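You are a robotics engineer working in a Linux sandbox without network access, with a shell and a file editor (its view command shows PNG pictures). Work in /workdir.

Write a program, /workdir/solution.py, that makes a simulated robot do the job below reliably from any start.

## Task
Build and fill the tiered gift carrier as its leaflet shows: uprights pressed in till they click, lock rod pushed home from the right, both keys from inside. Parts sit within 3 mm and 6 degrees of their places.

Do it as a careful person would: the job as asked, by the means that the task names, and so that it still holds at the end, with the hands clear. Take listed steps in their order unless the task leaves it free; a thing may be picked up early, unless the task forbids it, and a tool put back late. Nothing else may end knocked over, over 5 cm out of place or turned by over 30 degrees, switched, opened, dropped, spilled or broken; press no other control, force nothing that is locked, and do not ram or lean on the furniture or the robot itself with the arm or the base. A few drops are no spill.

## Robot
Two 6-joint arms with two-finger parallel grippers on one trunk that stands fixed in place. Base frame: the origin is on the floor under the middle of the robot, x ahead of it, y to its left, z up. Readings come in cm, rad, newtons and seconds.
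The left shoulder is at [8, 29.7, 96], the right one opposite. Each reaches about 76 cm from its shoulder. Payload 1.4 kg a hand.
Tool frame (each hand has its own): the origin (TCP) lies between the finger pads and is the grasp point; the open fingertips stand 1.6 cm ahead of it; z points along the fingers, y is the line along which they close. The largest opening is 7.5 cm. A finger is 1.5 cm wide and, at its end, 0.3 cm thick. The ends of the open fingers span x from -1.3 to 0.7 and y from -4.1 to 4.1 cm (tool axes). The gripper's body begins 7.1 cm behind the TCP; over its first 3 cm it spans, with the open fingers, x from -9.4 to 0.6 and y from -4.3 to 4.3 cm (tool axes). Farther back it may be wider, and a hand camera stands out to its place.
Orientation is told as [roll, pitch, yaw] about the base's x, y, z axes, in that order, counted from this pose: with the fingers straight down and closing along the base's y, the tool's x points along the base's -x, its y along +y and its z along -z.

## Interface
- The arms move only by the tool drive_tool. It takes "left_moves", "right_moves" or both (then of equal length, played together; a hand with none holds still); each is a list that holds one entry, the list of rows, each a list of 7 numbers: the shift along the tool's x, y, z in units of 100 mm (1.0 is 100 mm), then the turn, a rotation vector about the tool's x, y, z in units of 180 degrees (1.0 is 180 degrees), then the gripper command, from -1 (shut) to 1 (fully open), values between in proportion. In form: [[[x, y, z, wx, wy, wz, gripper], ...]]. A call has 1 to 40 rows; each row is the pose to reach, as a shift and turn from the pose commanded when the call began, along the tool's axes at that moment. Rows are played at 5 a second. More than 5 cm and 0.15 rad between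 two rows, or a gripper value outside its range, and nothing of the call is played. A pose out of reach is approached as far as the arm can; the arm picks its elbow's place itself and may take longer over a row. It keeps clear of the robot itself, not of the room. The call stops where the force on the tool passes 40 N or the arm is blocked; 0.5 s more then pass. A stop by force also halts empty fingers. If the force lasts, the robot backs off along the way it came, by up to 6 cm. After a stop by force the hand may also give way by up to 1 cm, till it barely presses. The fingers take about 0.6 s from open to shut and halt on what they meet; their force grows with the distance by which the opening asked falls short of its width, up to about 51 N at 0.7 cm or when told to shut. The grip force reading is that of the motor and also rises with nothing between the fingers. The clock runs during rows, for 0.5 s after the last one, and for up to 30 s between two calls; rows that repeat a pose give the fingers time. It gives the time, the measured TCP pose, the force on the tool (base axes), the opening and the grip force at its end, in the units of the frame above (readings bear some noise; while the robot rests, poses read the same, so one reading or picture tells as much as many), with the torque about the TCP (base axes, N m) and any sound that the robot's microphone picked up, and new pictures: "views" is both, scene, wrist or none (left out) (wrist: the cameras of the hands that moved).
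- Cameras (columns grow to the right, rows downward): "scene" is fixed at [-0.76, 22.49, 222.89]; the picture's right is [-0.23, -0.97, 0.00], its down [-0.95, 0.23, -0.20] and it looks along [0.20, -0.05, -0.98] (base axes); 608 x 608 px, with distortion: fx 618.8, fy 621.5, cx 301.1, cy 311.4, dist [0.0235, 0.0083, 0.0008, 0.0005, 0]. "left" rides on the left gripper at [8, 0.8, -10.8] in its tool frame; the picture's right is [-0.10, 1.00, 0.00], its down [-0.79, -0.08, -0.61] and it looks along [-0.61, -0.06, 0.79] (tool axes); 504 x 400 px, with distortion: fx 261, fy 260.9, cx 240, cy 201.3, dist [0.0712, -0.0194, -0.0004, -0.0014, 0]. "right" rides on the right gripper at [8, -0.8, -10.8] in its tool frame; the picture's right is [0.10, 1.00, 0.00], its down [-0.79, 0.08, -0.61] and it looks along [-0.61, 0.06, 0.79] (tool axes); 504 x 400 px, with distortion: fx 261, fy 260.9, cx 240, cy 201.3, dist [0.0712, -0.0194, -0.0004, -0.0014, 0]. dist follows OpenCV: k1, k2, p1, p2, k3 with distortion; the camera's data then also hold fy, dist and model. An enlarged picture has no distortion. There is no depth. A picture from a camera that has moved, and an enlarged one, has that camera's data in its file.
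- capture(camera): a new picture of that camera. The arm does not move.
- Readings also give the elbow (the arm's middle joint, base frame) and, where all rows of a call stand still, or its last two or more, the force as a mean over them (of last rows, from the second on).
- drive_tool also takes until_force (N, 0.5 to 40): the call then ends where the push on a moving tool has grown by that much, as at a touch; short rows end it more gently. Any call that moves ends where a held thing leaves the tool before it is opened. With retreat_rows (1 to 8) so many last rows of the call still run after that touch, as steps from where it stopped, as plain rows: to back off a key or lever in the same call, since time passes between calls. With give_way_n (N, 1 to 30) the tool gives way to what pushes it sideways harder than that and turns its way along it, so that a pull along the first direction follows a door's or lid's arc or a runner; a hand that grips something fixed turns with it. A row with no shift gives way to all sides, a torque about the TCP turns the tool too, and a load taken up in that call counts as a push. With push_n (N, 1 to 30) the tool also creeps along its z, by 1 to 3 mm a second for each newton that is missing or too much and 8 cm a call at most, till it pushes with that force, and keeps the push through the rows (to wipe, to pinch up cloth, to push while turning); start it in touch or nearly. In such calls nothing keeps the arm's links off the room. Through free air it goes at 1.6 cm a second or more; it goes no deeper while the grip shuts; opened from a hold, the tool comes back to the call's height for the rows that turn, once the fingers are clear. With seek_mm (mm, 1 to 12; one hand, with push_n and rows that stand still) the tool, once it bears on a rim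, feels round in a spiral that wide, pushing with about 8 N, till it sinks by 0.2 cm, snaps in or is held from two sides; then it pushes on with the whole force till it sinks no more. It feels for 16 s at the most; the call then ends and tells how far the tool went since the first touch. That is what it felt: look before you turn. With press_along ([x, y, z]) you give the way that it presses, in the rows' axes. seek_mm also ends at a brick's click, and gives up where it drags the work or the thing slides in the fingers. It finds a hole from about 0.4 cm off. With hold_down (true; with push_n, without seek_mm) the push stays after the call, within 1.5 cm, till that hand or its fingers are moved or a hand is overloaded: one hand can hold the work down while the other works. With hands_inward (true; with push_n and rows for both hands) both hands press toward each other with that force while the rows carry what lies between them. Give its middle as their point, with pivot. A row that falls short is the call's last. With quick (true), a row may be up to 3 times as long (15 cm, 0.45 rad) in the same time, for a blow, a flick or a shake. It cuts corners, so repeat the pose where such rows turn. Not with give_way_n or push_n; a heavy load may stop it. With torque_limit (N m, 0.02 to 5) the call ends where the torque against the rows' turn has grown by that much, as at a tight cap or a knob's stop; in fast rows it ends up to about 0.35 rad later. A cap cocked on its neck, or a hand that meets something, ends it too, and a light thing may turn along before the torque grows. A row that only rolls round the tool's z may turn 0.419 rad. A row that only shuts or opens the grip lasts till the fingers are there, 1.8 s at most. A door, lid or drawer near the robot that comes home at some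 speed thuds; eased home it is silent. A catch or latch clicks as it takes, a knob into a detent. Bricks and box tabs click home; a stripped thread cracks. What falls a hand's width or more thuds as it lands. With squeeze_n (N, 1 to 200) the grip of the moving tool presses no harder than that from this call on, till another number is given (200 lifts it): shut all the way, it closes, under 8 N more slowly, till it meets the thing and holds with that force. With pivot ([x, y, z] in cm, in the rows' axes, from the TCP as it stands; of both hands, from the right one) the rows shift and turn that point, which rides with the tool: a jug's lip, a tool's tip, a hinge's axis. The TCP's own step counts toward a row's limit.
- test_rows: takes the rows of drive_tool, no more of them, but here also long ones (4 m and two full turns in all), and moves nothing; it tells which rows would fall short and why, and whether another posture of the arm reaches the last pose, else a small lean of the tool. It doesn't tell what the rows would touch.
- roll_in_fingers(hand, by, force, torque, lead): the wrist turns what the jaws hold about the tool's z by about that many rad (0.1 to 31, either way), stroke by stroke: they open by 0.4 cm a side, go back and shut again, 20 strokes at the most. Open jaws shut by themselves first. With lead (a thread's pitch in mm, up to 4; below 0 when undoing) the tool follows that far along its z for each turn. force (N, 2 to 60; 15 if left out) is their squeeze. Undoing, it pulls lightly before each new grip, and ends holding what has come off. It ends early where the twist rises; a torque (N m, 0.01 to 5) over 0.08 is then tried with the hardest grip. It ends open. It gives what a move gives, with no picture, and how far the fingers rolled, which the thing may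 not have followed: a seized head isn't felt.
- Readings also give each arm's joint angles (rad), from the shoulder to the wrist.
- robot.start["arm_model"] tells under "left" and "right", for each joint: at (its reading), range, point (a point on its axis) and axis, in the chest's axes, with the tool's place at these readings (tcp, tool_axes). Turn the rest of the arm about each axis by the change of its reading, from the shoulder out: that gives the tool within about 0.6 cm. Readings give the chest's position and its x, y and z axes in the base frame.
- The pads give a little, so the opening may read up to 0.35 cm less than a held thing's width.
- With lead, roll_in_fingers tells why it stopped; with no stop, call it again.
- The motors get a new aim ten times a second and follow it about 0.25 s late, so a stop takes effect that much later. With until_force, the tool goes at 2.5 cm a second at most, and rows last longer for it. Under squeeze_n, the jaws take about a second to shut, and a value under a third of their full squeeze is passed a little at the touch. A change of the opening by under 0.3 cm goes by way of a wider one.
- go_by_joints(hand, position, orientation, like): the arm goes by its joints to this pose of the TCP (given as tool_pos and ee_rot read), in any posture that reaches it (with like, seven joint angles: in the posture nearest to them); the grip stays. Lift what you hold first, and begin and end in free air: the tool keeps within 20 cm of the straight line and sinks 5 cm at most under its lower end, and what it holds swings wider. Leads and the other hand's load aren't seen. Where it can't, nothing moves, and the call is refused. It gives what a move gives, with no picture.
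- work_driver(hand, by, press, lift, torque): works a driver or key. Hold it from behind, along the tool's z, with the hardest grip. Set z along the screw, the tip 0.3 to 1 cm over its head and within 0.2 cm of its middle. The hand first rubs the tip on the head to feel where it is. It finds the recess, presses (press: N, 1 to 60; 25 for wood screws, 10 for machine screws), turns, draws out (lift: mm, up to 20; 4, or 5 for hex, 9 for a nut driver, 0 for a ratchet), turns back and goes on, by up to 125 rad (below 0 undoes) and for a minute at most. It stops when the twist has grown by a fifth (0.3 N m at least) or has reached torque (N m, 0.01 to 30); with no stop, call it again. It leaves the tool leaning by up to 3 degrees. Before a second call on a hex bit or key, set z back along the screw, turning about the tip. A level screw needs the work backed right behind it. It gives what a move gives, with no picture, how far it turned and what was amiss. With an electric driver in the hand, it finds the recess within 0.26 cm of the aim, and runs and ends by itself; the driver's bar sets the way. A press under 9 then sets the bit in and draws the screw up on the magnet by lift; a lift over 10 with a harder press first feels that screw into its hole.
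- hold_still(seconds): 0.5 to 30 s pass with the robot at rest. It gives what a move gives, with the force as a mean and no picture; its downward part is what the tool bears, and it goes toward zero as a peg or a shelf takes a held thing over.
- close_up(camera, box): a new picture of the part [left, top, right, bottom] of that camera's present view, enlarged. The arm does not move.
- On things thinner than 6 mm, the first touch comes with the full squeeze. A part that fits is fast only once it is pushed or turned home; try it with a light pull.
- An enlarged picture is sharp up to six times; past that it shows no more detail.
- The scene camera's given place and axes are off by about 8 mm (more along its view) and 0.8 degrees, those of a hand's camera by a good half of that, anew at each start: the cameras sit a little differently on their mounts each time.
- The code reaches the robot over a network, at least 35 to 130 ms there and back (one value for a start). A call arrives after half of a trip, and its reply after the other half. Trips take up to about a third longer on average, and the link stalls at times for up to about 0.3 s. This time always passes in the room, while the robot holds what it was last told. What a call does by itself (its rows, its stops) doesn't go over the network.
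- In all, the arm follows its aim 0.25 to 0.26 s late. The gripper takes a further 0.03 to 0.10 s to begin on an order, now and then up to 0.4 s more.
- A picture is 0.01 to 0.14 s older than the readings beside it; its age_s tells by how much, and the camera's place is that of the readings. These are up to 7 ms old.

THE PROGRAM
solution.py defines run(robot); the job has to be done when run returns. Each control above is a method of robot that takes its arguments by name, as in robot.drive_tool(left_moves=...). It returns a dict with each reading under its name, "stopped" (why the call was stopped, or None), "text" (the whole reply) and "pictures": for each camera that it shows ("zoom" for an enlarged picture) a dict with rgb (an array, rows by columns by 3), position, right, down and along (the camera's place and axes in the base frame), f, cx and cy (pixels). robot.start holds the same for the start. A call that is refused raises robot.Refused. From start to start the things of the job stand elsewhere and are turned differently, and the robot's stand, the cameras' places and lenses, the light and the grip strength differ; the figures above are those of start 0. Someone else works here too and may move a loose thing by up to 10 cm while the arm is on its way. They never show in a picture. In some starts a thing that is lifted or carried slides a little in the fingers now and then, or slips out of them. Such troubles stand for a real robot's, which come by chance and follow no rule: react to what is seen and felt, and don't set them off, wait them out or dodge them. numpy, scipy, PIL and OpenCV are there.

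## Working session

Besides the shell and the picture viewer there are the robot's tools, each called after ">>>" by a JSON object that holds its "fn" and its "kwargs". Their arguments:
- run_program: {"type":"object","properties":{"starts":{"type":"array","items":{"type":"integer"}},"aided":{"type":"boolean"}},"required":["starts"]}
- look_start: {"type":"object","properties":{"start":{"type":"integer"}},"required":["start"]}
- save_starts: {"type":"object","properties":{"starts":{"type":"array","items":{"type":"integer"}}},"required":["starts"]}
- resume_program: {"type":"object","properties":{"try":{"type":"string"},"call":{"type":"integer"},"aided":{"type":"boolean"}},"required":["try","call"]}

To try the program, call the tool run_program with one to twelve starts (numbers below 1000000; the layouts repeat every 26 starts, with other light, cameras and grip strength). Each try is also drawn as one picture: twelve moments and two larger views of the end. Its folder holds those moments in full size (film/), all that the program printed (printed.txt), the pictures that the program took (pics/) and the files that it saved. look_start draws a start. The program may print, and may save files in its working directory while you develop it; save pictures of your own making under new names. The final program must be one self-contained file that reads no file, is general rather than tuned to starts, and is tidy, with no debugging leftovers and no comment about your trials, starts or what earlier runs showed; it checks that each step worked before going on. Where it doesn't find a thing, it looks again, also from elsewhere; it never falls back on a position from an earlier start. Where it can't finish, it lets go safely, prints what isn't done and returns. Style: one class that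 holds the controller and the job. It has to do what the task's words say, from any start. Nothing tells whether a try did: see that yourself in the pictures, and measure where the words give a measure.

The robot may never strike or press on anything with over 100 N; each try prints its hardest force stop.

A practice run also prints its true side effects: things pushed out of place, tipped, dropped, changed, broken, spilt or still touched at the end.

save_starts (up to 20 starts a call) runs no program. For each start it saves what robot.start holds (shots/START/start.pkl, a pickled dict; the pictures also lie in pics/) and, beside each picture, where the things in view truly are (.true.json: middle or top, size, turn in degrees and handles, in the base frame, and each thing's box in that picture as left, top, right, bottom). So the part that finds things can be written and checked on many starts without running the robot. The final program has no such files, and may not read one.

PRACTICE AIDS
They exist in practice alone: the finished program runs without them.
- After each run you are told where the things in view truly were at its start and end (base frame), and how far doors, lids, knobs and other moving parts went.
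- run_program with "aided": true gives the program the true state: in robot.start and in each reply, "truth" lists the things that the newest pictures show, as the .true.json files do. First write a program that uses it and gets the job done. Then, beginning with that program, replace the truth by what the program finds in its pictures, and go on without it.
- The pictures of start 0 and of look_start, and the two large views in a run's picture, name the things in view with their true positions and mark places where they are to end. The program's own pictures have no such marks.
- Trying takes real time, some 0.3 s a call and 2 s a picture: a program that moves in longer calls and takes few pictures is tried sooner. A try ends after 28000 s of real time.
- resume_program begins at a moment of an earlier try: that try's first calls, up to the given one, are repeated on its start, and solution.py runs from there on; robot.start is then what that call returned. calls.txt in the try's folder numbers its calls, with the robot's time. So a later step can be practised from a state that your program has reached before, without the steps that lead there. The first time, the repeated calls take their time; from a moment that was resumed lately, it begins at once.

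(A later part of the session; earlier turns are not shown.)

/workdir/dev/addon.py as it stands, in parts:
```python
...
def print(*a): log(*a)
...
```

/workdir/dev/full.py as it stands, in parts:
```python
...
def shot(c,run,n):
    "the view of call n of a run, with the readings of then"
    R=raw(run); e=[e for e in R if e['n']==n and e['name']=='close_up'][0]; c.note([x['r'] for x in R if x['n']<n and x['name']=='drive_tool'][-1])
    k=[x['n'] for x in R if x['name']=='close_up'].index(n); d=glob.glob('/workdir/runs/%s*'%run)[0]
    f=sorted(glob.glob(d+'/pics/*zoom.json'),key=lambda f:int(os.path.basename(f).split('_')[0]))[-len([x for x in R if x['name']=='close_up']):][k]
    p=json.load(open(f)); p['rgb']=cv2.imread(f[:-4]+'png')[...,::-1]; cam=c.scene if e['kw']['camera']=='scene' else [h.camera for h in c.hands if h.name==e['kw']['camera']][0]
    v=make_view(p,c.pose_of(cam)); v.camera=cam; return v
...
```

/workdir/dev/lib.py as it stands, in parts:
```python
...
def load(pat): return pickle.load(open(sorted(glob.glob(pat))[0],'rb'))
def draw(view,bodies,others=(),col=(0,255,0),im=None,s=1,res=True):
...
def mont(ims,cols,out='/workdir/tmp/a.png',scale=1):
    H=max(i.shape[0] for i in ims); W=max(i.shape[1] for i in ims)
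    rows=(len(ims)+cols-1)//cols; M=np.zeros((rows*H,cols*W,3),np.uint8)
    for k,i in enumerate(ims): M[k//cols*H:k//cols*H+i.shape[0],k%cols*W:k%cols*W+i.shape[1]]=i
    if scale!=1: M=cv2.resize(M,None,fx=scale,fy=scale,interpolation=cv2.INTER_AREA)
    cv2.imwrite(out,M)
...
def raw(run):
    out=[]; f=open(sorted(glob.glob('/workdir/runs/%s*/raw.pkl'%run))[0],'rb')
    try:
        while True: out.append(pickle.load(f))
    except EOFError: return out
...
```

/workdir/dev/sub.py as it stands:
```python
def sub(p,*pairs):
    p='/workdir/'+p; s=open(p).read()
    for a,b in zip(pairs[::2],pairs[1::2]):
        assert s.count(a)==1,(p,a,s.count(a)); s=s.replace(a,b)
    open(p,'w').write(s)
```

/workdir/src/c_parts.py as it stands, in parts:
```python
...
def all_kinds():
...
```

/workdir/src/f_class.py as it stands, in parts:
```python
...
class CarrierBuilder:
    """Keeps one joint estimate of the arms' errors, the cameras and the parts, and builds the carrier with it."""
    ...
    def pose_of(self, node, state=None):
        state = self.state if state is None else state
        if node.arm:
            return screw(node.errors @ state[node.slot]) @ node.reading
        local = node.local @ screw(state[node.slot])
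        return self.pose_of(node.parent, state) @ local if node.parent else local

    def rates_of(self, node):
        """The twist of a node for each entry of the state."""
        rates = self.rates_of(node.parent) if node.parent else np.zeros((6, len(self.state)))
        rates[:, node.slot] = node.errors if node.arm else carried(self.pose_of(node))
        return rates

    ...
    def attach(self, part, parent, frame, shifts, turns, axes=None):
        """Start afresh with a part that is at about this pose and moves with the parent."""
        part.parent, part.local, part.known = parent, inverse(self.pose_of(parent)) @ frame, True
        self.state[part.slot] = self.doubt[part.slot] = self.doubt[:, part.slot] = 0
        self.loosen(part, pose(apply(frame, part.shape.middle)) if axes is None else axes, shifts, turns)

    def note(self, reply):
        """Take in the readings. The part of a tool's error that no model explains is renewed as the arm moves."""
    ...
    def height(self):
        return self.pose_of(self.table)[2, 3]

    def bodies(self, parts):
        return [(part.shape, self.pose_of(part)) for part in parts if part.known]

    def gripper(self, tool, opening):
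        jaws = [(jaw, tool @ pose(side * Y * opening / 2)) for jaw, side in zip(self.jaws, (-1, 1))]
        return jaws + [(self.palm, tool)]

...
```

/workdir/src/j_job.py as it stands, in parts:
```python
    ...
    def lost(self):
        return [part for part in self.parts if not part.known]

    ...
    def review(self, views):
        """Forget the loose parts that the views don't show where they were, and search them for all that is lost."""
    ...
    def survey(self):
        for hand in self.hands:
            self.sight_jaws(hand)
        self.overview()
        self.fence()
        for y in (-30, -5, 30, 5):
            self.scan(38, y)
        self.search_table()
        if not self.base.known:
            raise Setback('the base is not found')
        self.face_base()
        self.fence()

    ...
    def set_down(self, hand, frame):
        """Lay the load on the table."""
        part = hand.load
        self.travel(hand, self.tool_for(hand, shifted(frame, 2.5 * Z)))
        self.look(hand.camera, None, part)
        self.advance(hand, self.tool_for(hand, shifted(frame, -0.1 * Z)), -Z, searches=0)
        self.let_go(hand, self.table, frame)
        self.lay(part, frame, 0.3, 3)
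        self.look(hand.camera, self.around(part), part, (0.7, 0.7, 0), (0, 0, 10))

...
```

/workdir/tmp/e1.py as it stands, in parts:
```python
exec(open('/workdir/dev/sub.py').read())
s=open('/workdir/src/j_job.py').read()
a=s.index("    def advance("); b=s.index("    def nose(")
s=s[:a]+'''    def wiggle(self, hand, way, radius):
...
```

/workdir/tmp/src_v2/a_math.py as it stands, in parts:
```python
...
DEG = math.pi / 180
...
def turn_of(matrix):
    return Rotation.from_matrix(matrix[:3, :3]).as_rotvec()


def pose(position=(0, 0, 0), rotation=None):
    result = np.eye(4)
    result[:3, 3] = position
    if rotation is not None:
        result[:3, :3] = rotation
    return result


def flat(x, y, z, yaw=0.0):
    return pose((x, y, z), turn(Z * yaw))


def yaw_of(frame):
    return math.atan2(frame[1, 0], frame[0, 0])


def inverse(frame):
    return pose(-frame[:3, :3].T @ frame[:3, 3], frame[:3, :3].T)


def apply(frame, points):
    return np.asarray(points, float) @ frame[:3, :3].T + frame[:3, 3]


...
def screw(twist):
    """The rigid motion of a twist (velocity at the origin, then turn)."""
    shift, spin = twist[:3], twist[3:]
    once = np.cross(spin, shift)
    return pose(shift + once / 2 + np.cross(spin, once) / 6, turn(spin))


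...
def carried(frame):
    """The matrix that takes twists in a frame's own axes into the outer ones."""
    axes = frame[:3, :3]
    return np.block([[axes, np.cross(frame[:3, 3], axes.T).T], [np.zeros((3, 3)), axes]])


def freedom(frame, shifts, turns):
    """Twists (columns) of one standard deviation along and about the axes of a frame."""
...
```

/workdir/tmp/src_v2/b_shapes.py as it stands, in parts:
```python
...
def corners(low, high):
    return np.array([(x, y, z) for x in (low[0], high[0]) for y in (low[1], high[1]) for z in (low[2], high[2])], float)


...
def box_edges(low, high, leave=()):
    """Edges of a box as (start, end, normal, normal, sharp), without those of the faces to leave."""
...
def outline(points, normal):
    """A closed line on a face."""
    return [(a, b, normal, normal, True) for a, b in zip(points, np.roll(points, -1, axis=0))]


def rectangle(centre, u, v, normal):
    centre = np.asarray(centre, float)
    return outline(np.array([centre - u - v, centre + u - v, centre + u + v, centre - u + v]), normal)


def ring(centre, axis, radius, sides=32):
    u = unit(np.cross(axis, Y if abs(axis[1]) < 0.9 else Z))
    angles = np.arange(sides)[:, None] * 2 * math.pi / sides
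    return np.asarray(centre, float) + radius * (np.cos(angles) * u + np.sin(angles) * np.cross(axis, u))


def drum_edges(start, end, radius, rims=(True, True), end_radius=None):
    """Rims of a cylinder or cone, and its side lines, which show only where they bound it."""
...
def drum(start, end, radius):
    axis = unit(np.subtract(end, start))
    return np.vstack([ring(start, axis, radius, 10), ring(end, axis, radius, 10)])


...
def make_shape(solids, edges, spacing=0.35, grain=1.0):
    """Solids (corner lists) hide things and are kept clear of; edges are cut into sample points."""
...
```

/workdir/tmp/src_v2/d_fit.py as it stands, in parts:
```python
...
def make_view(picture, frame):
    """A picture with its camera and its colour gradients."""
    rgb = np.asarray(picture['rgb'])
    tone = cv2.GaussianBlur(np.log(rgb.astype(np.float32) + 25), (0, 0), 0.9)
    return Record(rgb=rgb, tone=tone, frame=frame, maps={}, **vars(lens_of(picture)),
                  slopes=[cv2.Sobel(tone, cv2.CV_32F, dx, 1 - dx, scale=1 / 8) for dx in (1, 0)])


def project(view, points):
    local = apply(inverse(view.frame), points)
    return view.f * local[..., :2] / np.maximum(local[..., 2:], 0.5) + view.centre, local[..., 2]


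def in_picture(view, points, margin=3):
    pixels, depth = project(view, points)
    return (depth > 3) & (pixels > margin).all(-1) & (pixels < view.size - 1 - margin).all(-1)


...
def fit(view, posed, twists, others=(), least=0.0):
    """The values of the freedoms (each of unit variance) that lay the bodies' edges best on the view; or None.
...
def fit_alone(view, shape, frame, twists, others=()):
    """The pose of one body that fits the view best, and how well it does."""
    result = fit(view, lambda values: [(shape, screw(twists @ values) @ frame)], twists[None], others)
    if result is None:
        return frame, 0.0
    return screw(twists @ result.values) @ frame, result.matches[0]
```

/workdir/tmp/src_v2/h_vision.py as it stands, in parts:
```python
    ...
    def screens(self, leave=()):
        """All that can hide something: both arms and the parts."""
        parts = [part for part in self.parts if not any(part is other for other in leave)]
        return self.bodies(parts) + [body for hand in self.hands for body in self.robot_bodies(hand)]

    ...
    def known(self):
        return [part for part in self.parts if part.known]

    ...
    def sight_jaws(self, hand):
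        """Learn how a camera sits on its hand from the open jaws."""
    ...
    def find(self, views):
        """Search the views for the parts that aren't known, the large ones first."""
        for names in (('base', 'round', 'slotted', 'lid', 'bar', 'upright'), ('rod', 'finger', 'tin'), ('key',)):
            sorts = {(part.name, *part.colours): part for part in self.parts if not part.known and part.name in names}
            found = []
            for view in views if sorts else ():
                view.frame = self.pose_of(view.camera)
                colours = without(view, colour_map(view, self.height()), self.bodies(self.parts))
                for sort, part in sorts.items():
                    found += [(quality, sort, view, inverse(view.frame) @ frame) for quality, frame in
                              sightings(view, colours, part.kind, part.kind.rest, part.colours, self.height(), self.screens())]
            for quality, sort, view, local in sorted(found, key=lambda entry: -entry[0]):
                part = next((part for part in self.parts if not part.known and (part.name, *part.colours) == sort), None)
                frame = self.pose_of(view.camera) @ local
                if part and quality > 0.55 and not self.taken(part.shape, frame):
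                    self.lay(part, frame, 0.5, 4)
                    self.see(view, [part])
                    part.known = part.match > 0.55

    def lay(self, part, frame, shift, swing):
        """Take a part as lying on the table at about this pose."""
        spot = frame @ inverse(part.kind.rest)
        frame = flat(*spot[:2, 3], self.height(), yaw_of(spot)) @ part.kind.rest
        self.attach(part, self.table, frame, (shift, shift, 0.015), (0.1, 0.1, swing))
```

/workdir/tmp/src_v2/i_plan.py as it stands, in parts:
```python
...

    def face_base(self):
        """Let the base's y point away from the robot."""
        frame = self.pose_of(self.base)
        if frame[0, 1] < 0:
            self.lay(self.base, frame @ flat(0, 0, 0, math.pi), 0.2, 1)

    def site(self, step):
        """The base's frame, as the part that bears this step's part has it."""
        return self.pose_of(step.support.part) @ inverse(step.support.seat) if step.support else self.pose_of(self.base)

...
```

View /workdir/tmp/a.png

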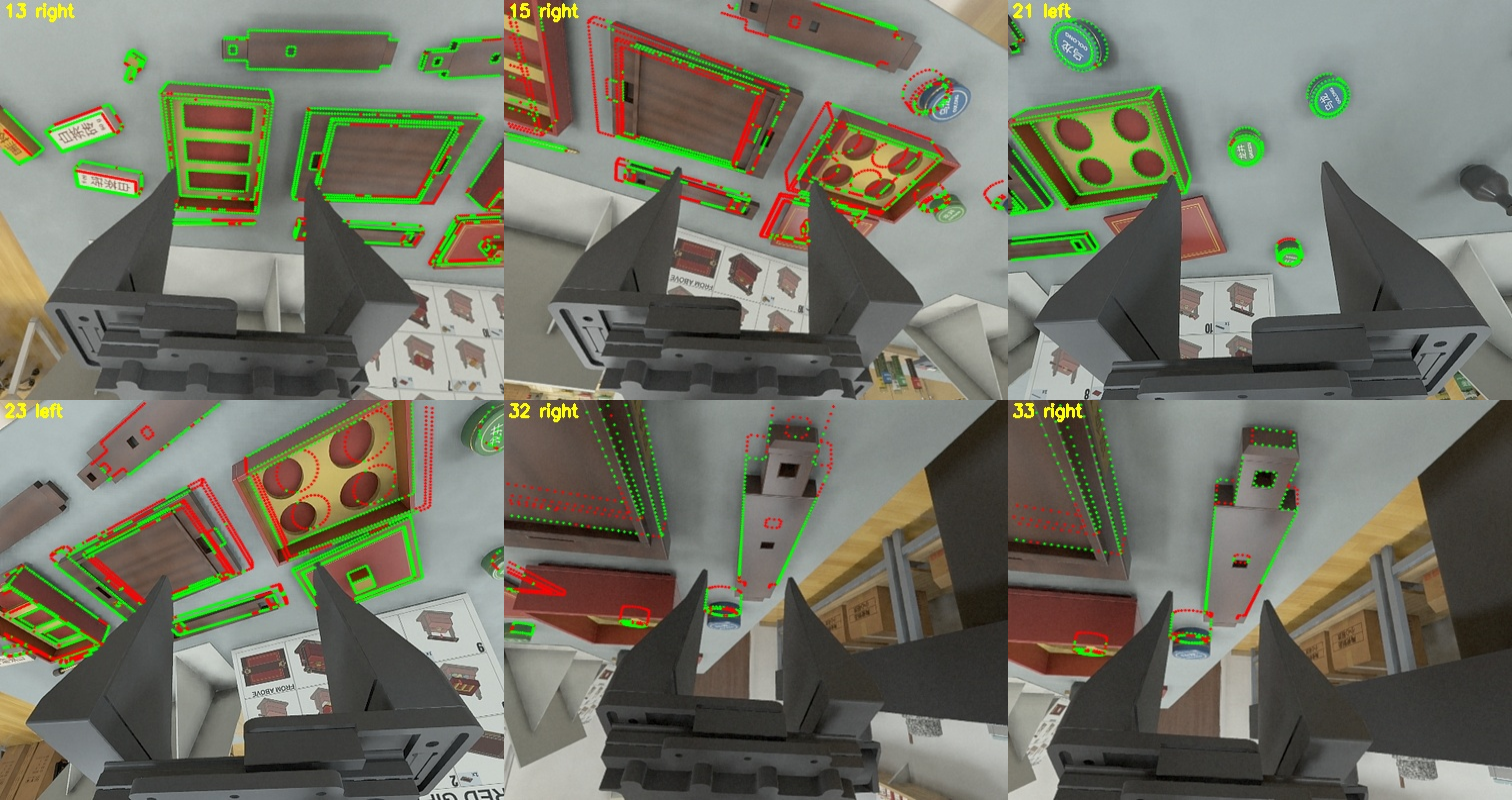

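```bash
cd /workdir && cat > dev/replay.py <<'E'
# offline replay: Tape(run) is a robot that returns the recorded replies
exec(open('/workdir/dev/full.py').read())
class Tape:
    class Refused(Exception): pass
    def __init__(s,run):
        s.d=sorted(glob.glob('/workdir/runs/%s*'%run))[0]; s.R=[e for e in raw(run) if e['name']!='aim']
        class U(pickle.Unpickler):
            def find_class(q,m,n): return globals().get(n) or super().find_class(m,n)
        s.start=U(open(sorted(glob.glob(s.d+'/ck_*'))[0],'rb')).load()['start']; s.n=0
        fs=sorted(glob.glob(s.d+'/pics/*zoom.json'),key=lambda f:int(os.path.basename(f).split('_')[0])); cl=[e for e in s.R if e['name']=='close_up']
        s.pics={e['n']:f for e,f in zip(cl,fs[-len(cl):])}; s.by={e['n']:e for e in s.R}
    def pic(s,n):
        f=s.pics[n]; p=json.load(open(f)); p['rgb']=cv2.imread(f[:-4]+'png')[...,::-1]; return p
    def view(s,c,n):
        "notes the moves up to call n and gives its view"
        for k in range(s.n+1,n):
            if s.by[k]['name']!='close_up': c.note(s.by[k]['r'])
        s.n=n; name=s.by[n]['kw']['camera']; cam=c.scene if name=='scene' else [h.camera for h in c.hands if h.name==name][0]
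        v=make_view(s.pic(n),c.pose_of(cam)); v.camera=cam; v.n=n; return v
    def shots(s): return [(n,s.by[n]['kw']['camera']) for n in s.pics]
    def truth(s,upto):
        out=[]
        for n in range(1,upto+1):
            for t in s.by[n]['r'].get('truth') or []:
                out=[o for o in out if o['name']!=t['name'] or np.linalg.norm(np.subtract(o['centre'],t['centre']))>1.5]+[t]
        return out
def errors(c,T):
    out=[]
    for p in c.known():
        m=apply(c.pose_of(p),p.shape.middle); L=[apply(F,p.shape.middle) for k,F in filter(None,map(from_truth,T)) if k==p.name]
        if L: out.append('%s%s'%(p.name[:3],np.round(min((m-l for l in L),key=np.linalg.norm),1)))
    return ' '.join(out)
def scores(c): return ' '.join('%s%.2f'%(p.name[:3],p.match) for p in c.known() if p.amount>6)
E
cat > tmp/t32.py <<'E'
exec(open('dev/replay.py').read())
import sys
t=Tape(sys.argv[1]); c=CarrierBuilder(t); T=t.truth(23); S=t.shots(); print(S[:10])
for h,(n,_) in zip(c.hands,S[:2]):
    v=t.view(c,n); c.picture=lambda *a: v; c.sight_jaws(h); print('cam',c.state[h.camera.slot][:3],c.state[h.camera.slot][3:]/DEG)
c.review([t.view(c,n) for n,_ in S[2:5]]); print(errors(c,T)); print(c.height())
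for n,name in S[5:9]:
    v=t.view(c,n); c.review([v]); print(n,scores(c)); print('  ',errors(c,T),'table',c.height()); h=v.camera.parent
    print('  arm',c.state[h.slot][:18].round(1),'scene',c.state[c.scene.slot][:3],c.state[c.scene.slot][3:]/DEG)
    B=[(c.kinds[k].shape,F) for k,F in filter(None,map(from_truth,T))]
    F0=h.reading@h.camera.local; v.frame=F0
    tw=freedom(F0,1.5,3); r=fit(v,lambda x:[(s,screw(tw@x)@F) for s,F in B],np.array([tw]*len(B)),c.gripper(h.reading,7.5))
    E=inverse(screw(tw@r.values))@F0; print('  true cam - read',E[:3,3]-F0[:3,3],turn_of(E@inverse(F0))/DEG,r.matches[r.amounts>20].round(2)); 
    G=c.pose_of(h.camera); print('  est cam - read',G[:3,3]-F0[:3,3],turn_of(G@inverse(F0))/DEG)
E
python3 tmp/t32.py 027_start27
```

```text
[(1, 'left'), (2, 'right'), (8, 'scene'), (9, 'scene'), (10, 'scene'), (13, 'right'), (15, 'right'), (21, 'left'), (23, 'left'), (32, 'right')]
cam [ 0.135 -0.092  0.741] [ 0.059  0.012 -0.028]
cam [-0.04  -0.169 -0.908] [ 0.062  0.023 -0.163]
bas[2.4 1.  0. ] upr[  4.1 -21.3   0. ] upr[2.4 1.  0. ] rou[2.4 1.  0. ] tin[2.4 1.2 0. ] tin[2.2 1.  0. ] tin[2.3 1.  0. ] tin[2.3 1.1 0. ] slo[2.5 1.  0. ] fin[2.7 0.9 0. ] fin[2.6 1.  0. ] fin[2.7 0.9 0. ] lid[2.4 1.1 0. ] rod[2.6 1.1 0. ] bar[2.5 1.1 0. ] key[2.5 1.1 0. ] key[2.6 1.  0. ]
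74.02393514964639
13 bas0.79 upr0.97 upr0.92 rou0.70 slo0.88 fin0.70 fin0.68 fin0.77 lid0.58 rod0.71 bar0.73 key0.83
   bas[ 2.3  1.  -0.2] upr[  3.9 -21.4  -0.2] upr[ 2.3  0.9 -0.2] rou[ 2.3  1.  -0.2] tin[ 2.4  1.2 -0.2] tin[ 2.2  1.  -0.2] tin[ 2.2  1.  -0.2] tin[ 2.3  1.1 -0.2] slo[ 2.4  1.  -0.2] fin[ 2.5  0.8 -0.2] fin[ 2.5  1.  -0.2] fin[ 2.5  0.9 -0.2] lid[ 2.4  1.1 -0.2] rod[ 2.5  1.1 -0.2] bar[ 2.4  1.  -0.2] key[ 2.3  1.1 -0.2] key[ 2.4  1.  -0.2] table 73.78034066732891
  arm [ 0.9  1.4 -1.7 -0.7 -0.2  0.3 -0.   0.7 -0.9  0.   0.   0.   1.   0.2  0.3 -0.1  0.2  0.1] scene [-0.83   0.059  0.939] [ 0.107  0.417 -0.349]
  true cam - read [-0.514 -0.306  0.872] [-0.006  0.743  0.342] [0.88 0.64 0.9  0.61 0.93 0.71 0.95 0.9  0.91 0.92 0.84]
  est cam - read [0.734 0.529 0.21 ] [ 0.297 -1.253  0.297]
15 bas0.47 upr0.55 rou0.43 tin0.37 tin0.37 rod0.96 bar0.45
   bas[ 2.2  0.9 -0.2] upr[  3.9 -21.5  -0.2] upr[ 2.2  0.8 -0.2] rou[ 2.2  0.9 -0.2] tin[ 2.2  1.2 -0.2] tin[ 2.1  0.8 -0.2] tin[ 2.1  1.  -0.2] fin[ 2.6  0.8 -0.2] fin[ 2.5  0.8 -0.2] fin[ 2.6  0.8 -0.2] rod[ 2.5  1.  -0.2] bar[ 2.3  1.  -0.2] key[ 2.4  0.9 -0.2] key[ 2.5  0.8 -0.2] table 73.75630204233573
  arm [ 0.6  1.6 -1.5 -0.7 -0.1  0.1 -0.   0.  -1.2 -1.  -0.1 -0.   1.3  1.1  0.4  0.6  0.1  0.1] scene [-0.655  0.019  0.94 ] [ 0.084  0.385 -0.536]
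  true cam - read [-0.621 -0.565  0.596] [-1.203  0.439  0.404] [0.91 0.95 0.92 0.79 0.97 0.85 0.85 0.96 0.69]
  est cam - read [0.301 0.82  0.119] [ 1.191 -1.35   0.673]
21 bas0.99 upr0.90 rou0.98 tin0.78 tin0.99 tin0.97 tin0.94 bar0.98
   bas[ 2.1  0.9 -0.5] upr[  3.9 -21.5  -0.5] upr[ 2.1  0.8 -0.5] rou[ 1.9  0.9 -0.5] tin[ 1.9  1.3 -0.5] tin[ 1.5  1.  -0.5] tin[ 1.9  0.8 -0.5] tin[ 1.8  0.9 -0.5] fin[ 2.7  0.8 -0.5] fin[ 2.6  0.8 -0.5] fin[ 2.7  0.8 -0.5] rod[ 2.5  1.1 -0.5] bar[ 2.2  1.  -0.5] key[ 2.4  0.9 -0.5] key[ 2.5  0.8 -0.5] table 73.52262625498959
  arm [-0.3  1.6 -1.9 -0.1  1.1  0.2  0.   0.8 -0.9  0.  -0.   0.   1.1  0.   0.5  0.1  0.3  0. ] scene [-0.632  0.417  1.17 ] [ 0.198  0.377 -0.765]
  true cam - read [ 0.657  0.139 -0.42 ] [ 1.084  1.003 -0.087] [0.97 0.97 0.97 0.99 0.98 0.86 0.89 0.98]
  est cam - read [ 1.674  0.337 -0.785] [ 1.981 -0.051  0.85 ]
23 bas0.44 upr0.71 upr0.40 rou0.54 tin0.24 tin0.78 slo0.67 fin0.46 lid0.95 rod0.46 bar0.69
   bas[ 2.1  1.  -0.5] upr[ 18.7 -21.   -0.5] upr[ 2.   0.9 -0.5] rou[ 1.9  1.  -0.5] tin[ 1.8  1.3 -0.5] tin[ 1.6  1.1 -0.5] tin[ 1.8  0.9 -0.5] tin[ 1.8  1.  -0.5] slo[ 3.6 -2.  -0.5] fin[ 2.6  0.9 -0.5] fin[ 2.5  0.9 -0.5] fin[ 2.6  0.9 -0.5] lid[ 2.2 -0.3 -0.5] rod[ 2.4  1.2 -0.5] bar[ 2.1  1.1 -0.5] key[ 2.3  1.  -0.5] key[ 2.4  0.8 -0.5] table 73.48513976497962
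  arm [-0.8  1.8 -1.9 -0.1  1.1 -0.1  0.   0.7 -1.2 -0.6 -0.   0.   1.6 -0.9  0.5  0.   0.2  0.1] scene [-0.801  0.368  1.15 ] [ 0.128  0.434 -0.712]
  true cam - read [ 0.58  -0.077 -0.648] [ 2.656 -0.504 -0.064] [0.88 0.95 0.89 0.98 0.81 0.9  0.95 0.69 0.97 0.86]
  est cam - read [ 2.115 -0.305 -0.999] [ 1.395 -1.274  0.865]
```

```bash
cd /workdir && cat > tmp/e2.py <<'E'
exec(open('/workdir/dev/sub.py').read())
s=open('/workdir/src/h_vision.py').read()
s=s[:s.index("    def lay(")]+'''    def lay(self, part, frame, shift, swing, camera):
        """Take a part as lying on the table where a camera shows it: it shares the errors of that camera's pose."""
        spot = frame @ inverse(part.kind.rest)
        point, yaw = pose((*spot[:2, 3], self.height())), yaw_of(spot) % (-math.pi if part.kind.even else 2 * math.pi)
        frame = point @ flat(0, 0, 0, yaw) @ part.kind.rest
        self.attach(part, self.table, frame, (shift, shift, 0.015), (0.1, 0.1, swing))
        rates = carried(inverse(point)) @ (self.rates_of(camera) - self.rates_of(self.table))
        sight = point[:3, 3] - self.pose_of(camera)[:3, 3]
        rates[:3] -= np.outer(sight / sight[2], rates[2])
        rates[3:5] = 0
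        spread = np.eye(len(self.state))
        spread[part.slot] += carried(inverse(frame) @ point) @ rates
        self.doubt = spread @ self.doubt @ spread.T
'''
open('/workdir/src/h_vision.py','w').write(s)
sub('src/h_vision.py',"self.lay(part, frame, 0.5, 4)","self.lay(part, frame, 0.5, 4, view.camera)")
sub('src/j_job.py',"self.lay(part, frame, 0.3, 3)","self.lay(part, frame, 0.3, 3, hand.camera)","        self.face_base()\n","")
s=open('/workdir/src/i_plan.py').read(); a=s.index("    def face_base"); b=s.index("    def site"); open('/workdir/src/i_plan.py','w').write(s[:a]+s[b:])
E
python3 tmp/e2.py && ./mk.sh && cat > tmp/t33.py <<'E'
exec(open('dev/replay.py').read())
import sys
for run in sys.argv[1:]:
    t=Tape(run); c=CarrierBuilder(t); end=int(os.path.basename(sorted(glob.glob(t.d+'/ck_*'))[0])[3:7]); T=t.truth(end); S=[s for s in t.shots() if s[0]<=end]
    for h,(n,_) in zip(c.hands,S[:2]):
        v=t.view(c,n); c.picture=lambda *a: v; c.sight_jaws(h)
    c.review([t.view(c,n) for n,_ in S[2:5]]); print(run,errors(c,T)[:20],'lost',[p.name for p in c.lost()])
    for n,name in S[5:9]:
        v=t.view(c,n); c.review([v]); print('  ',n,scores(c).replace('0.','.'),'|',errors(c,T)[:20])
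    print('   lost',[p.name for p in c.lost()],'table %.2f'%c.height())
E
python3 tmp/t33.py 027_start27 027_start5 027_start9 027_start2/
```

```text
1776 solution.py
027_start27 bas[ 1.5 -0.4  0. ]  lost []
   13 bas.88 upr.97 upr.88 rou.62 slo.92 fin.57 fin.56 fin.78 lid.95 rod.94 bar.96 key.92 | bas[ 0.1 -0.2 -0.1] 
   15 bas.93 upr.98 rou.94 tin.98 tin.77 slo.92 lid.87 rod.68 bar.97 | bas[-0.2 -0.2 -0. ] 
   21 bas.98 upr.92 rou.98 tin.80 tin.98 tin.99 tin.96 lid.95 bar.98 | bas[-0.3  0.  -0.1] 
   23 bas.92 upr.97 upr.94 rou.95 tin.91 tin.96 slo.90 fin.87 lid.95 rod.91 bar.97 | bas[-0.4  0.2 -0.1] 
   lost [] table 73.86
027_start5 bas[1.4 0.4 0. ] upr lost []
   12 bas.94 upr.79 slo.97 fin.75 fin.58 fin.79 lid.98 rod.85 bar.96 key.98 | bas[-0.1  0.2 -0.1] 
   14 bas.93 upr.91 rou.93 slo.99 lid.94 rod.97 bar.99 | bas[-0.3 -0.6 -0.2] 
   20 bas.91 rou.96 tin.94 tin.91 tin.91 lid.95 bar.97 | bas[ 0.2 -1.   0. ] 
   22 bas.93 upr.85 rou.99 slo.91 fin.98 lid.90 rod.87 bar.99 key.63 | bas[ 0.6 -1.1 -0.1] 
   lost [] table 73.85
027_start9 bas[ 0.6 -0.1 -0. ]  lost ['finger']
   14 bas.84 upr.81 slo.83 fin.61 fin.66 fin.73 lid.83 rod.95 bar.96 key.97 key.93 | bas[-1.1  0.2 -0.2] 
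   16 bas.81 upr.95 rou.92 tin.85 slo.90 lid.85 rod.80 bar.96 | bas[-1.6  0.1 -0.2] 
   22 bas.94 upr.84 rou.95 tin.78 tin.92 tin.97 tin.95 lid.94 bar.97 | bas[-1.2 -0.3 -0.2] 
   24 bas.91 upr.97 upr.92 rou.98 slo.90 fin.77 fin.99 lid.93 rod.84 bar.97 key.92 | bas[-1.  -0.6 -0.2] 
   lost [] table 73.78Traceback (most recent call last):
  File "/workdir/tmp/t33.py", line 4, in <module>
    t=Tape(run); c=CarrierBuilder(t); end=int(os.path.basename(sorted(glob.glob(t.d+'/ck_*'))[0])[3:7]); T=t.truth(end); S=[s for s in t.shots() if s[0]<=end]
  File "<string>", line 6, in __init__
  File "<string>", line 35, in raw
IndexError: list index out of range
```

```bash
cd /workdir && sed -i "s#f=open(sorted(glob.glob('/workdir/runs/%s\*/raw.pkl'%run))\[0\],'rb')#f=open(sorted(glob.glob('/workdir/runs/%s/raw.pkl'%run) or glob.glob('/workdir/runs/%s*/raw.pkl'%run))[0],'rb')#" dev/lib.py && sed -i "s#s.d=sorted(glob.glob('/workdir/runs/%s\*'%run))\[0\]#s.d=sorted(glob.glob('/workdir/runs/%s'%run) or glob.glob('/workdir/runs/%s*'%run))[0]#" dev/replay.py && sed -i 's#r=$(ls -d /workdir/runs/$1\* | tail -1)#r=$(ls -d /workdir/runs/$1 2>/dev/null || ls -d /workdir/runs/$1* | tail -1)#' lg && cat > tmp/t34.py <<'E'
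exec(open('dev/replay.py').read())
ims=[]
for run in ('027_start27','027_start9'):
    t=Tape(run); c=CarrierBuilder(t); S=t.shots()
    for h,(n,_) in zip(c.hands,S[:2]):
        v=t.view(c,n); c.picture=lambda *a: v; c.sight_jaws(h)
    V=[t.view(c,n) for n,_ in S[2:5]]; c.review(V)
    def crop(v,s=4):
        v.frame=c.pose_of(v.camera); F=[p for p in c.known() if p.name=='finger']; u=project(v,np.array([c.pose_of(p)[:3,3] for p in F]))[0].mean(0)
        im=draw(v,c.bodies(c.known()),s=s); x,y=(u*s).astype(int); x=max(x,330); y=max(y,270); return im[y-270:y+270,x-330:x+330]
    ims.append(crop(V[0]))
    v=t.view(c,S[5][0]); c.review([v]); ims.append(crop(v))
mont(ims,2)
E
python3 tmp/t34.py
```

```text
(no output)
```

View /workdir/tmp/a.png

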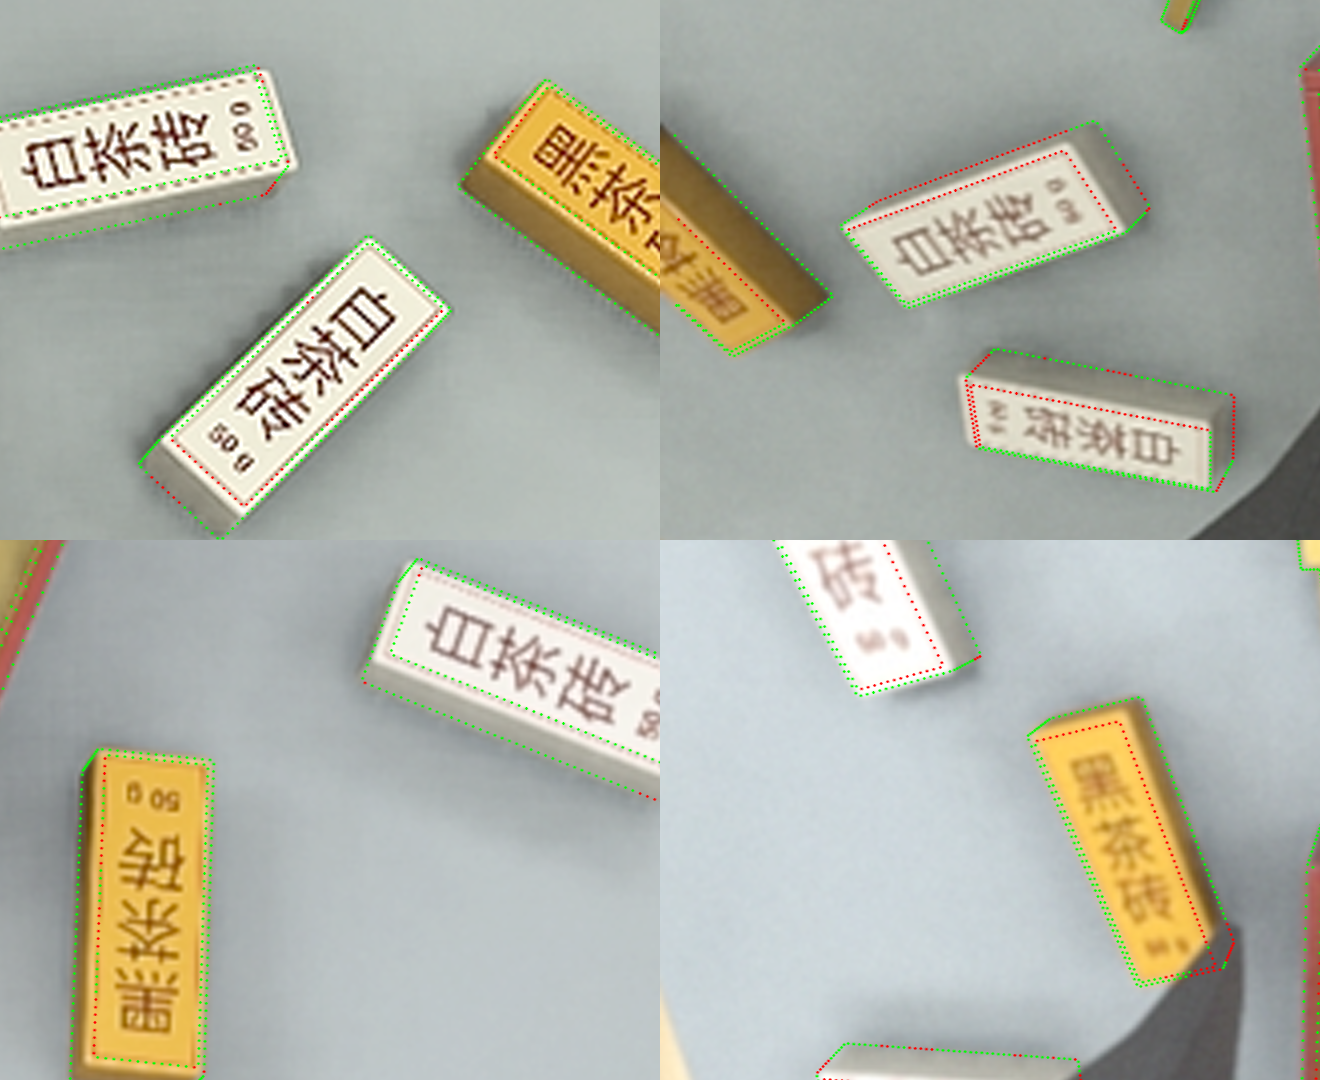

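```bash
cd /workdir && cat > tmp/t35.py <<'E'
exec(open('dev/replay.py').read())
def fs(sharp,rect,w=1.485,l=4.17,h=2.12,b=.02):
    low,high=(-w,-l,b),(w,l,h)
    return make_shape([corners(low,high)],[(*e[:4],sharp) for e in box_edges(low,high)]+(rectangle(Z*2.2,X*1.32,Y*4.0,Z) if rect else []),0.2)
VAR=dict(A=fs(False,True),B=fs(True,True,h=2.16),C=fs(True,False,h=2.16),D=fs(True,False,1.46,4.16,2.16,.04),E=fs(True,False,1.5,4.2,2.2,0))
res={k:[] for k in VAR}; K=all_kinds(); DATA=[]
for run in '025_start0 025_start6 025_start8 025_start11 027_start4 027_start7 027_start10 027_start12 027_start34 027_start29 027_start9 027_start5'.split():
    t=Tape(run); c=CarrierBuilder(t); T=t.truth(23); S=t.shots(); B=list(filter(None,map(from_truth,T)))
    for n,name in [S[2],S[5],S[8]]:
        v=t.view(c,n); F0=v.frame; oth=[(K[k].shape,F) for k,F in B if k!='finger']; scr=c.screens() if name!='scene' else []
        tw=freedom(F0,1.2,1.0 if name=='scene' else 2.5); r=fit(v,lambda x:[(s,screw(tw@x)@F) for s,F in oth],np.array([tw]*len(oth)),scr)
        if r is None or r.matches@r.amounts/r.amounts.sum()<0.8: continue
        v.frame=inverse(screw(tw@r.values))@F0
        for k,F in B:
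            if k=='finger' and in_picture(v,apply(F,K[k].shape.hull)).all():
                DATA.append((v,F,oth+scr,name=='scene'))
                for key,s in VAR.items():
                    G2,m=fit_alone(v,s,F,freedom(F,(.3,.3,0),(0,0,2)),oth+scr); res[key].append((name=='scene',m,*(inverse(F)@G2)[:2,3]))
for k,r in res.items():
    r=np.array(r)
    for sc in (0,1):
        q=r[r[:,0]==sc]; print(k,'scene' if sc else 'hand ',len(q),'match %.2f min %.2f'%(q[:,1].mean(),q[:,1].min()),'rms',np.sqrt((q[:,2:]**2).mean(0)),'max',np.abs(q[:,2:]).max(0))
E
python3 tmp/t35.py
```

```text
A hand  41 match 0.78 min 0.44 rms [0.128 0.121] max [0.405 0.342]
A scene 36 match 0.82 min 0.63 rms [0.118 0.121] max [0.226 0.235]
B hand  41 match 0.83 min 0.48 rms [0.093 0.073] max [0.317 0.223]
B scene 36 match 0.76 min 0.60 rms [0.053 0.07 ] max [0.161 0.181]
C hand  41 match 0.89 min 0.51 rms [0.086 0.076] max [0.296 0.223]
C scene 36 match 0.91 min 0.73 rms [0.041 0.066] max [0.132 0.305]
D hand  41 match 0.90 min 0.53 rms [0.087 0.076] max [0.275 0.237]
D scene 36 match 0.92 min 0.76 rms [0.046 0.044] max [0.135 0.116]
E hand  41 match 0.87 min 0.48 rms [0.091 0.078] max [0.317 0.193]
E scene 36 match 0.87 min 0.72 rms [0.038 0.069] max [0.109 0.313]
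```

```bash
cd /workdir && cat > tmp/t36.py <<'E'
exec(open('dev/replay.py').read())
def ts(rings,r=2.09,h=2.5,b=.15):
    e=drum_edges(Z*b,Z*h,r)
    for q in rings: e+=outline(ring(Z*2.6,Z,q),Z)
    return make_shape([drum(0*Z,Z*h,r-.02)],e)
VAR=dict(A=ts((1.575,1.695)),B=ts(()),C=ts((),2.08,2.55,.1),D=ts((1.635,)),E=ts((),2.06,2.56,.05),F=ts((),2.1,2.58,.05))
res={k:[] for k in VAR}; K=all_kinds(); ims=[]
for run in '025_start0 025_start6 025_start8 025_start11 027_start4 027_start7 027_start10 027_start12 027_start34 027_start29 027_start9 027_start5'.split():
    t=Tape(run); c=CarrierBuilder(t); T=t.truth(23); S=t.shots(); B=list(filter(None,map(from_truth,T)))
    for n,name in [S[4],S[6],S[7],S[8]]:
        v=t.view(c,n); F0=v.frame; oth=[(K[k].shape,F) for k,F in B if k not in('tin','finger')]; scr=c.screens() if name!='scene' else []
        tw=freedom(F0,1.2,1.0 if name=='scene' else 2.5); r=fit(v,lambda x:[(s,screw(tw@x)@F) for s,F in oth],np.array([tw]*len(oth)),scr)
        if r is None or r.matches@r.amounts/r.amounts.sum()<0.8: continue
        v.frame=inverse(screw(tw@r.values))@F0
        for k,F in B:
            if k=='tin' and in_picture(v,apply(F,K[k].shape.hull)).all():
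                for key,s in VAR.items():
                    G2,m=fit_alone(v,s,F,freedom(F,(.3,.3,0),0),oth+scr); res[key].append((name=='scene',m,*(G2-F)[:2,3]))
for k,r in res.items():
    r=np.array(r)
    for sc in (0,1):
        q=r[r[:,0]==sc]; print(k,'scene' if sc else 'hand ',len(q),'match %.2f p10 %.2f'%(q[:,1].mean(),np.percentile(q[:,1],10)),'rms',np.sqrt((q[:,2:]**2).mean(0)),'mean',q[:,2:].mean(0))
E
python3 tmp/t36.py; W=200 ./lg 027_start5 60 93 | grep -E "see|SETB|plan" | cut -c1-200 | head -24
```

```text
A hand  50 match 0.78 p10 0.00 rms [0.107 0.12 ] mean [0.053 0.067]
A scene 48 match 0.96 p10 0.91 rms [0.051 0.072] mean [0.007 0.048]
B hand  50 match 0.81 p10 0.00 rms [0.1   0.126] mean [0.066 0.077]
B scene 48 match 0.94 p10 0.89 rms [0.071 0.099] mean [0.    0.046]
C hand  50 match 0.81 p10 0.00 rms [0.099 0.123] mean [0.065 0.073]
C scene 48 match 0.94 p10 0.89 rms [0.073 0.094] mean [-0.004  0.04 ]
D hand  50 match 0.79 p10 0.00 rms [0.111 0.122] mean [0.06  0.067]
D scene 48 match 0.96 p10 0.91 rms [0.054 0.093] mean [0.006 0.056]
E hand  50 match 0.82 p10 0.00 rms [0.098 0.135] mean [0.067 0.084]
E scene 48 match 0.94 p10 0.87 rms [0.054 0.087] mean [0.009 0.043]
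F hand  50 match 0.81 p10 0.00 rms [0.107 0.118] mean [0.073 0.07 ]
F scene 48 match 0.94 p10 0.89 rms [0.071 0.096] mean [-0.003  0.041]
60 plan ('right', 'cost .53', '', 'w', 3.6, 'z', '[-.03 .63 -.78]')
68 see right f266 0.5s base:.34/284(1.5) upright:.21/126(1.9) upright:.42/13(2.0) round:.69/8(2.1) tin:.25/12(3.5) slotted:.85/76(3.0) lid:.59/160(2.1) bar:.58/34(1.6)
68 SETBACK it has been moved
68 SETBACK it has been moved
72 see scene f1480 0.4s base:.90/510(0.1) upright:.89/95(0.3) round:.98/565(0.2) tin:.97/11(0.2) slotted:.32/472(0.0) finger:.70/97(0.1) finger:.85/38(0.1) lid:.91/514(0.2) rod:.95/85(0.1) bar:.94/198
73 see scene f1480 1.1s base:.91/510(0.1) upright:.90/96(0.1) round:.98/565(0.1) tin:.97/11(0.1) slotted:.34/472(0.0) finger:.69/97(0.0) finger:.77/38(0.0) lid:.91/514(0.1) rod:.96/85(0.1) bar:.94/198
76 see scene f1602 0.3s base:.93/242(0.0) upright:.78/32(0.0) slotted:.30/511(0.0) finger:.73/101(0.1) finger:.70/105(0.0) finger:.83/99(0.0) rod:.95/92(0.0) bar:.95/106(0.0) key:.89/35(0.0) key:.93/3
76 see scene f1411 0.4s base:.91/486(0.0) upright:.90/91(0.0) round:.98/545(0.0) tin:.19/1(0.0) finger:.88/89(0.1) finger:.76/92(0.0) finger:.79/87(0.0) lid:.92/496(0.0) rod:.97/81(0.0) bar:.95/188(0.
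76 see scene f1208 0.3s base:.91/416(0.1) upright:.86/78(0.1) round:.97/474(0.1) tin:.97/97(0.2) tin:.96/97(0.2) tin:.90/94(0.2) tin:.95/98(0.2) lid:.90/425(0.1) rod:.97/8(0.0) bar:.94/161(0.1)
76 see scene f1208 0.1s upright:.99/92(0.2)
76 see scene f1602 0.1s slotted:.98/505(0.2)
76 plan ('right', 'cost 1.70', '', 'w', 3.6, 'z', '[-.03 .50 -.87]')
80 see right f266 0.3s base:.36/204(5.2) upright:.14/136(4.3) slotted:.64/229(5.2)
80 SETBACK it has been moved
80 SETBACK it has been moved
84 see scene f1480 0.4s base:.91/510(0.0) upright:.90/96(0.0) round:.97/565(0.0) tin:.89/11(0.0) slotted:.97/466(0.1) finger:.70/97(0.0) finger:.84/35(0.0) lid:.91/514(0.0) rod:.97/85(0.0) bar:.94/198
85 see scene f1480 0.4s base:.91/510(0.0) upright:.90/96(0.0) round:.98/565(0.0) tin:.97/11(0.0) slotted:.97/466(0.0) finger:.71/97(0.0) finger:.83/35(0.0) lid:.91/514(0.0) rod:.96/85(0.0) bar:.94/198
88 see scene f1602 0.4s base:.93/242(0.0) upright:.74/32(0.0) slotted:.98/504(0.0) finger:.73/101(0.1) finger:.71/105(0.0) finger:.84/96(0.0) rod:.95/92(0.0) bar:.96/106(0.0) key:.95/31(0.0) key:.95/3
88 see scene f1411 1.1s base:.91/486(0.0) upright:.90/91(0.0) round:.98/545(0.0) tin:.19/1(0.0) slotted:.94/444(0.0) finger:.88/87(0.1) finger:.75/92(0.0) finger:.82/84(0.0) lid:.92/496(0.0) rod:.96/8
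88 see scene f1208 0.4s base:.90/416(0.1) upright:.86/78(0.1) round:.97/474(0.1) tin:.97/97(0.1) tin:.97/97(0.1) tin:.91/94(0.1) tin:.94/98(0.1) slotted:.97/85(0.0) lid:.91/425(0.1) rod:.97/8(0.0) bar
88 see scene f1208 0.1s upright:.99/92(0.2)
88 plan ('right', 'cost 1.79', '', 'w', 3.6, 'z', '[-.02 .45 -.89]')
92 see right f266 0.6s base:.35/347(0.0) upright:.18/142(0.0) round:.46/12(0.0) tin:.36/31(0.0) slotted:.19/22(0.0) lid:.53/189(0.0) bar:.31/31(0.0)
92 SETBACK it has been moved
```

```bash
cd /workdir && cat > l2 <<'E'
#!/bin/bash
# l2 run from to : shorter log
W=400 ./lg $1 $2 $3 | grep -v "^[a-z0]" | grep -vE ">park|>attempt|>choose" | sed -E 's/ op [0-9./]+//; s/cmd \[[^]]*\] got \[[^]]*\] //; s/held.*//; s/(base|upr|rou|slo|tin|fin|lid|rod|bar|key)[a-z]*:/\1/g' | cut -c1-${W:-170}
E
chmod +x l2; ./l2 027_start10 127 134 | grep -E "see|SET|line"; ./l2 027_start4 592 596| grep -E "see|SET|line"; ./l2 027_start7 332 339| grep -E "see|SET|line";./l2 027_start29 375 382| grep -E "see|SET|line"; python3 - <<'E'
exec(open('/workdir/dev/lib.py').read())
mont([cv2.resize(cv2.imread('/workdir/runs/027_start%d/v%04d.jpg'%a),(504,400)) for a in ((10,134),(4,596),(7,339),(29,382))],2)
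E
```

```text
132 >line_up left round-welled tray [-.00 -.00 2.80] 
133 see scene f2060 0.7s base.93/182(0.4) upr.94/111(0.3) rou.81/123(1.9) slo.98/195(0.0) lid1.00/106(0.0) rod.15/0(0.0) bar.97/278(0.0)
134 see left f266 0.7s upr.24/54(0.9) upr.10/15(0.7) rou.88/322(1.3) slo.59/13(0.8) fin.76/10(1.0) fin.57/8(0.8) rod.75/24(1.0) key.92/17(0.8)
134 SETBACK the carrier has moved
592 see right f266 0.8s base.94/22(2.2) upr.82/102(1.4) lid.96/139(1.9) rod.93/66(1.3) bar.97/96(2.6) key.87/35(1.2)
595 see scene f3373 0.2s base.97/100(0.0) upr.80/165(0.0) rou.78/72(0.0) slo.87/42(0.3) lid.96/341(0.0) rod.77/76(0.3) bar.95/169(0.0)
596 see right f266 0.2s base.23/22(0.1) upr.25/96(0.1) lid.47/141(0.1) rod.92/66(0.1) bar.37/97(0.1) key.83/34(0.2)
596 SETBACK the carrier has moved
337 >line_up right slotted tray [.00 .00 16.40] 
338 see scene f1584 1.0s base.96/171(0.4) upr.83/26(0.5) rou.96/124(0.3) slo.96/120(1.1) lid.97/527(0.0) rod.99/66(0.0) bar.98/40(0.0)
339 see right f266 0.5s upr.06/8(0.5) slo.93/415(0.4)
339 SETBACK the carrier has moved
375 see scene f1634 0.2s base.97/307(0.0) upr.77/74(0.1) rou.91/183(0.1) tin.99/40(0.0) slo.88/240(0.7) lid.93/141(0.0) rod.99/100(0.0) bar.98/139(0.0)
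376 see right f266 0.1s rou.99/5(0.2) tin.36/3(0.2) slo.89/414(0.1)
380 >line_up right slotted tray [.00 .00 16.40] 
381 see scene f1682 1.0s base.98/308(0.1) upr.83/76(0.2) rou.94/142(0.3) tin.99/25(0.1) slo.95/271(1.4) lid.94/131(0.0) rod.99/106(0.0) bar.98/146(0.0)
382 see right f266 0.5s upr.17/23(0.4) rou.66/9(0.6) slo.93/413(0.9)
382 SETBACK the carrier has moved
```

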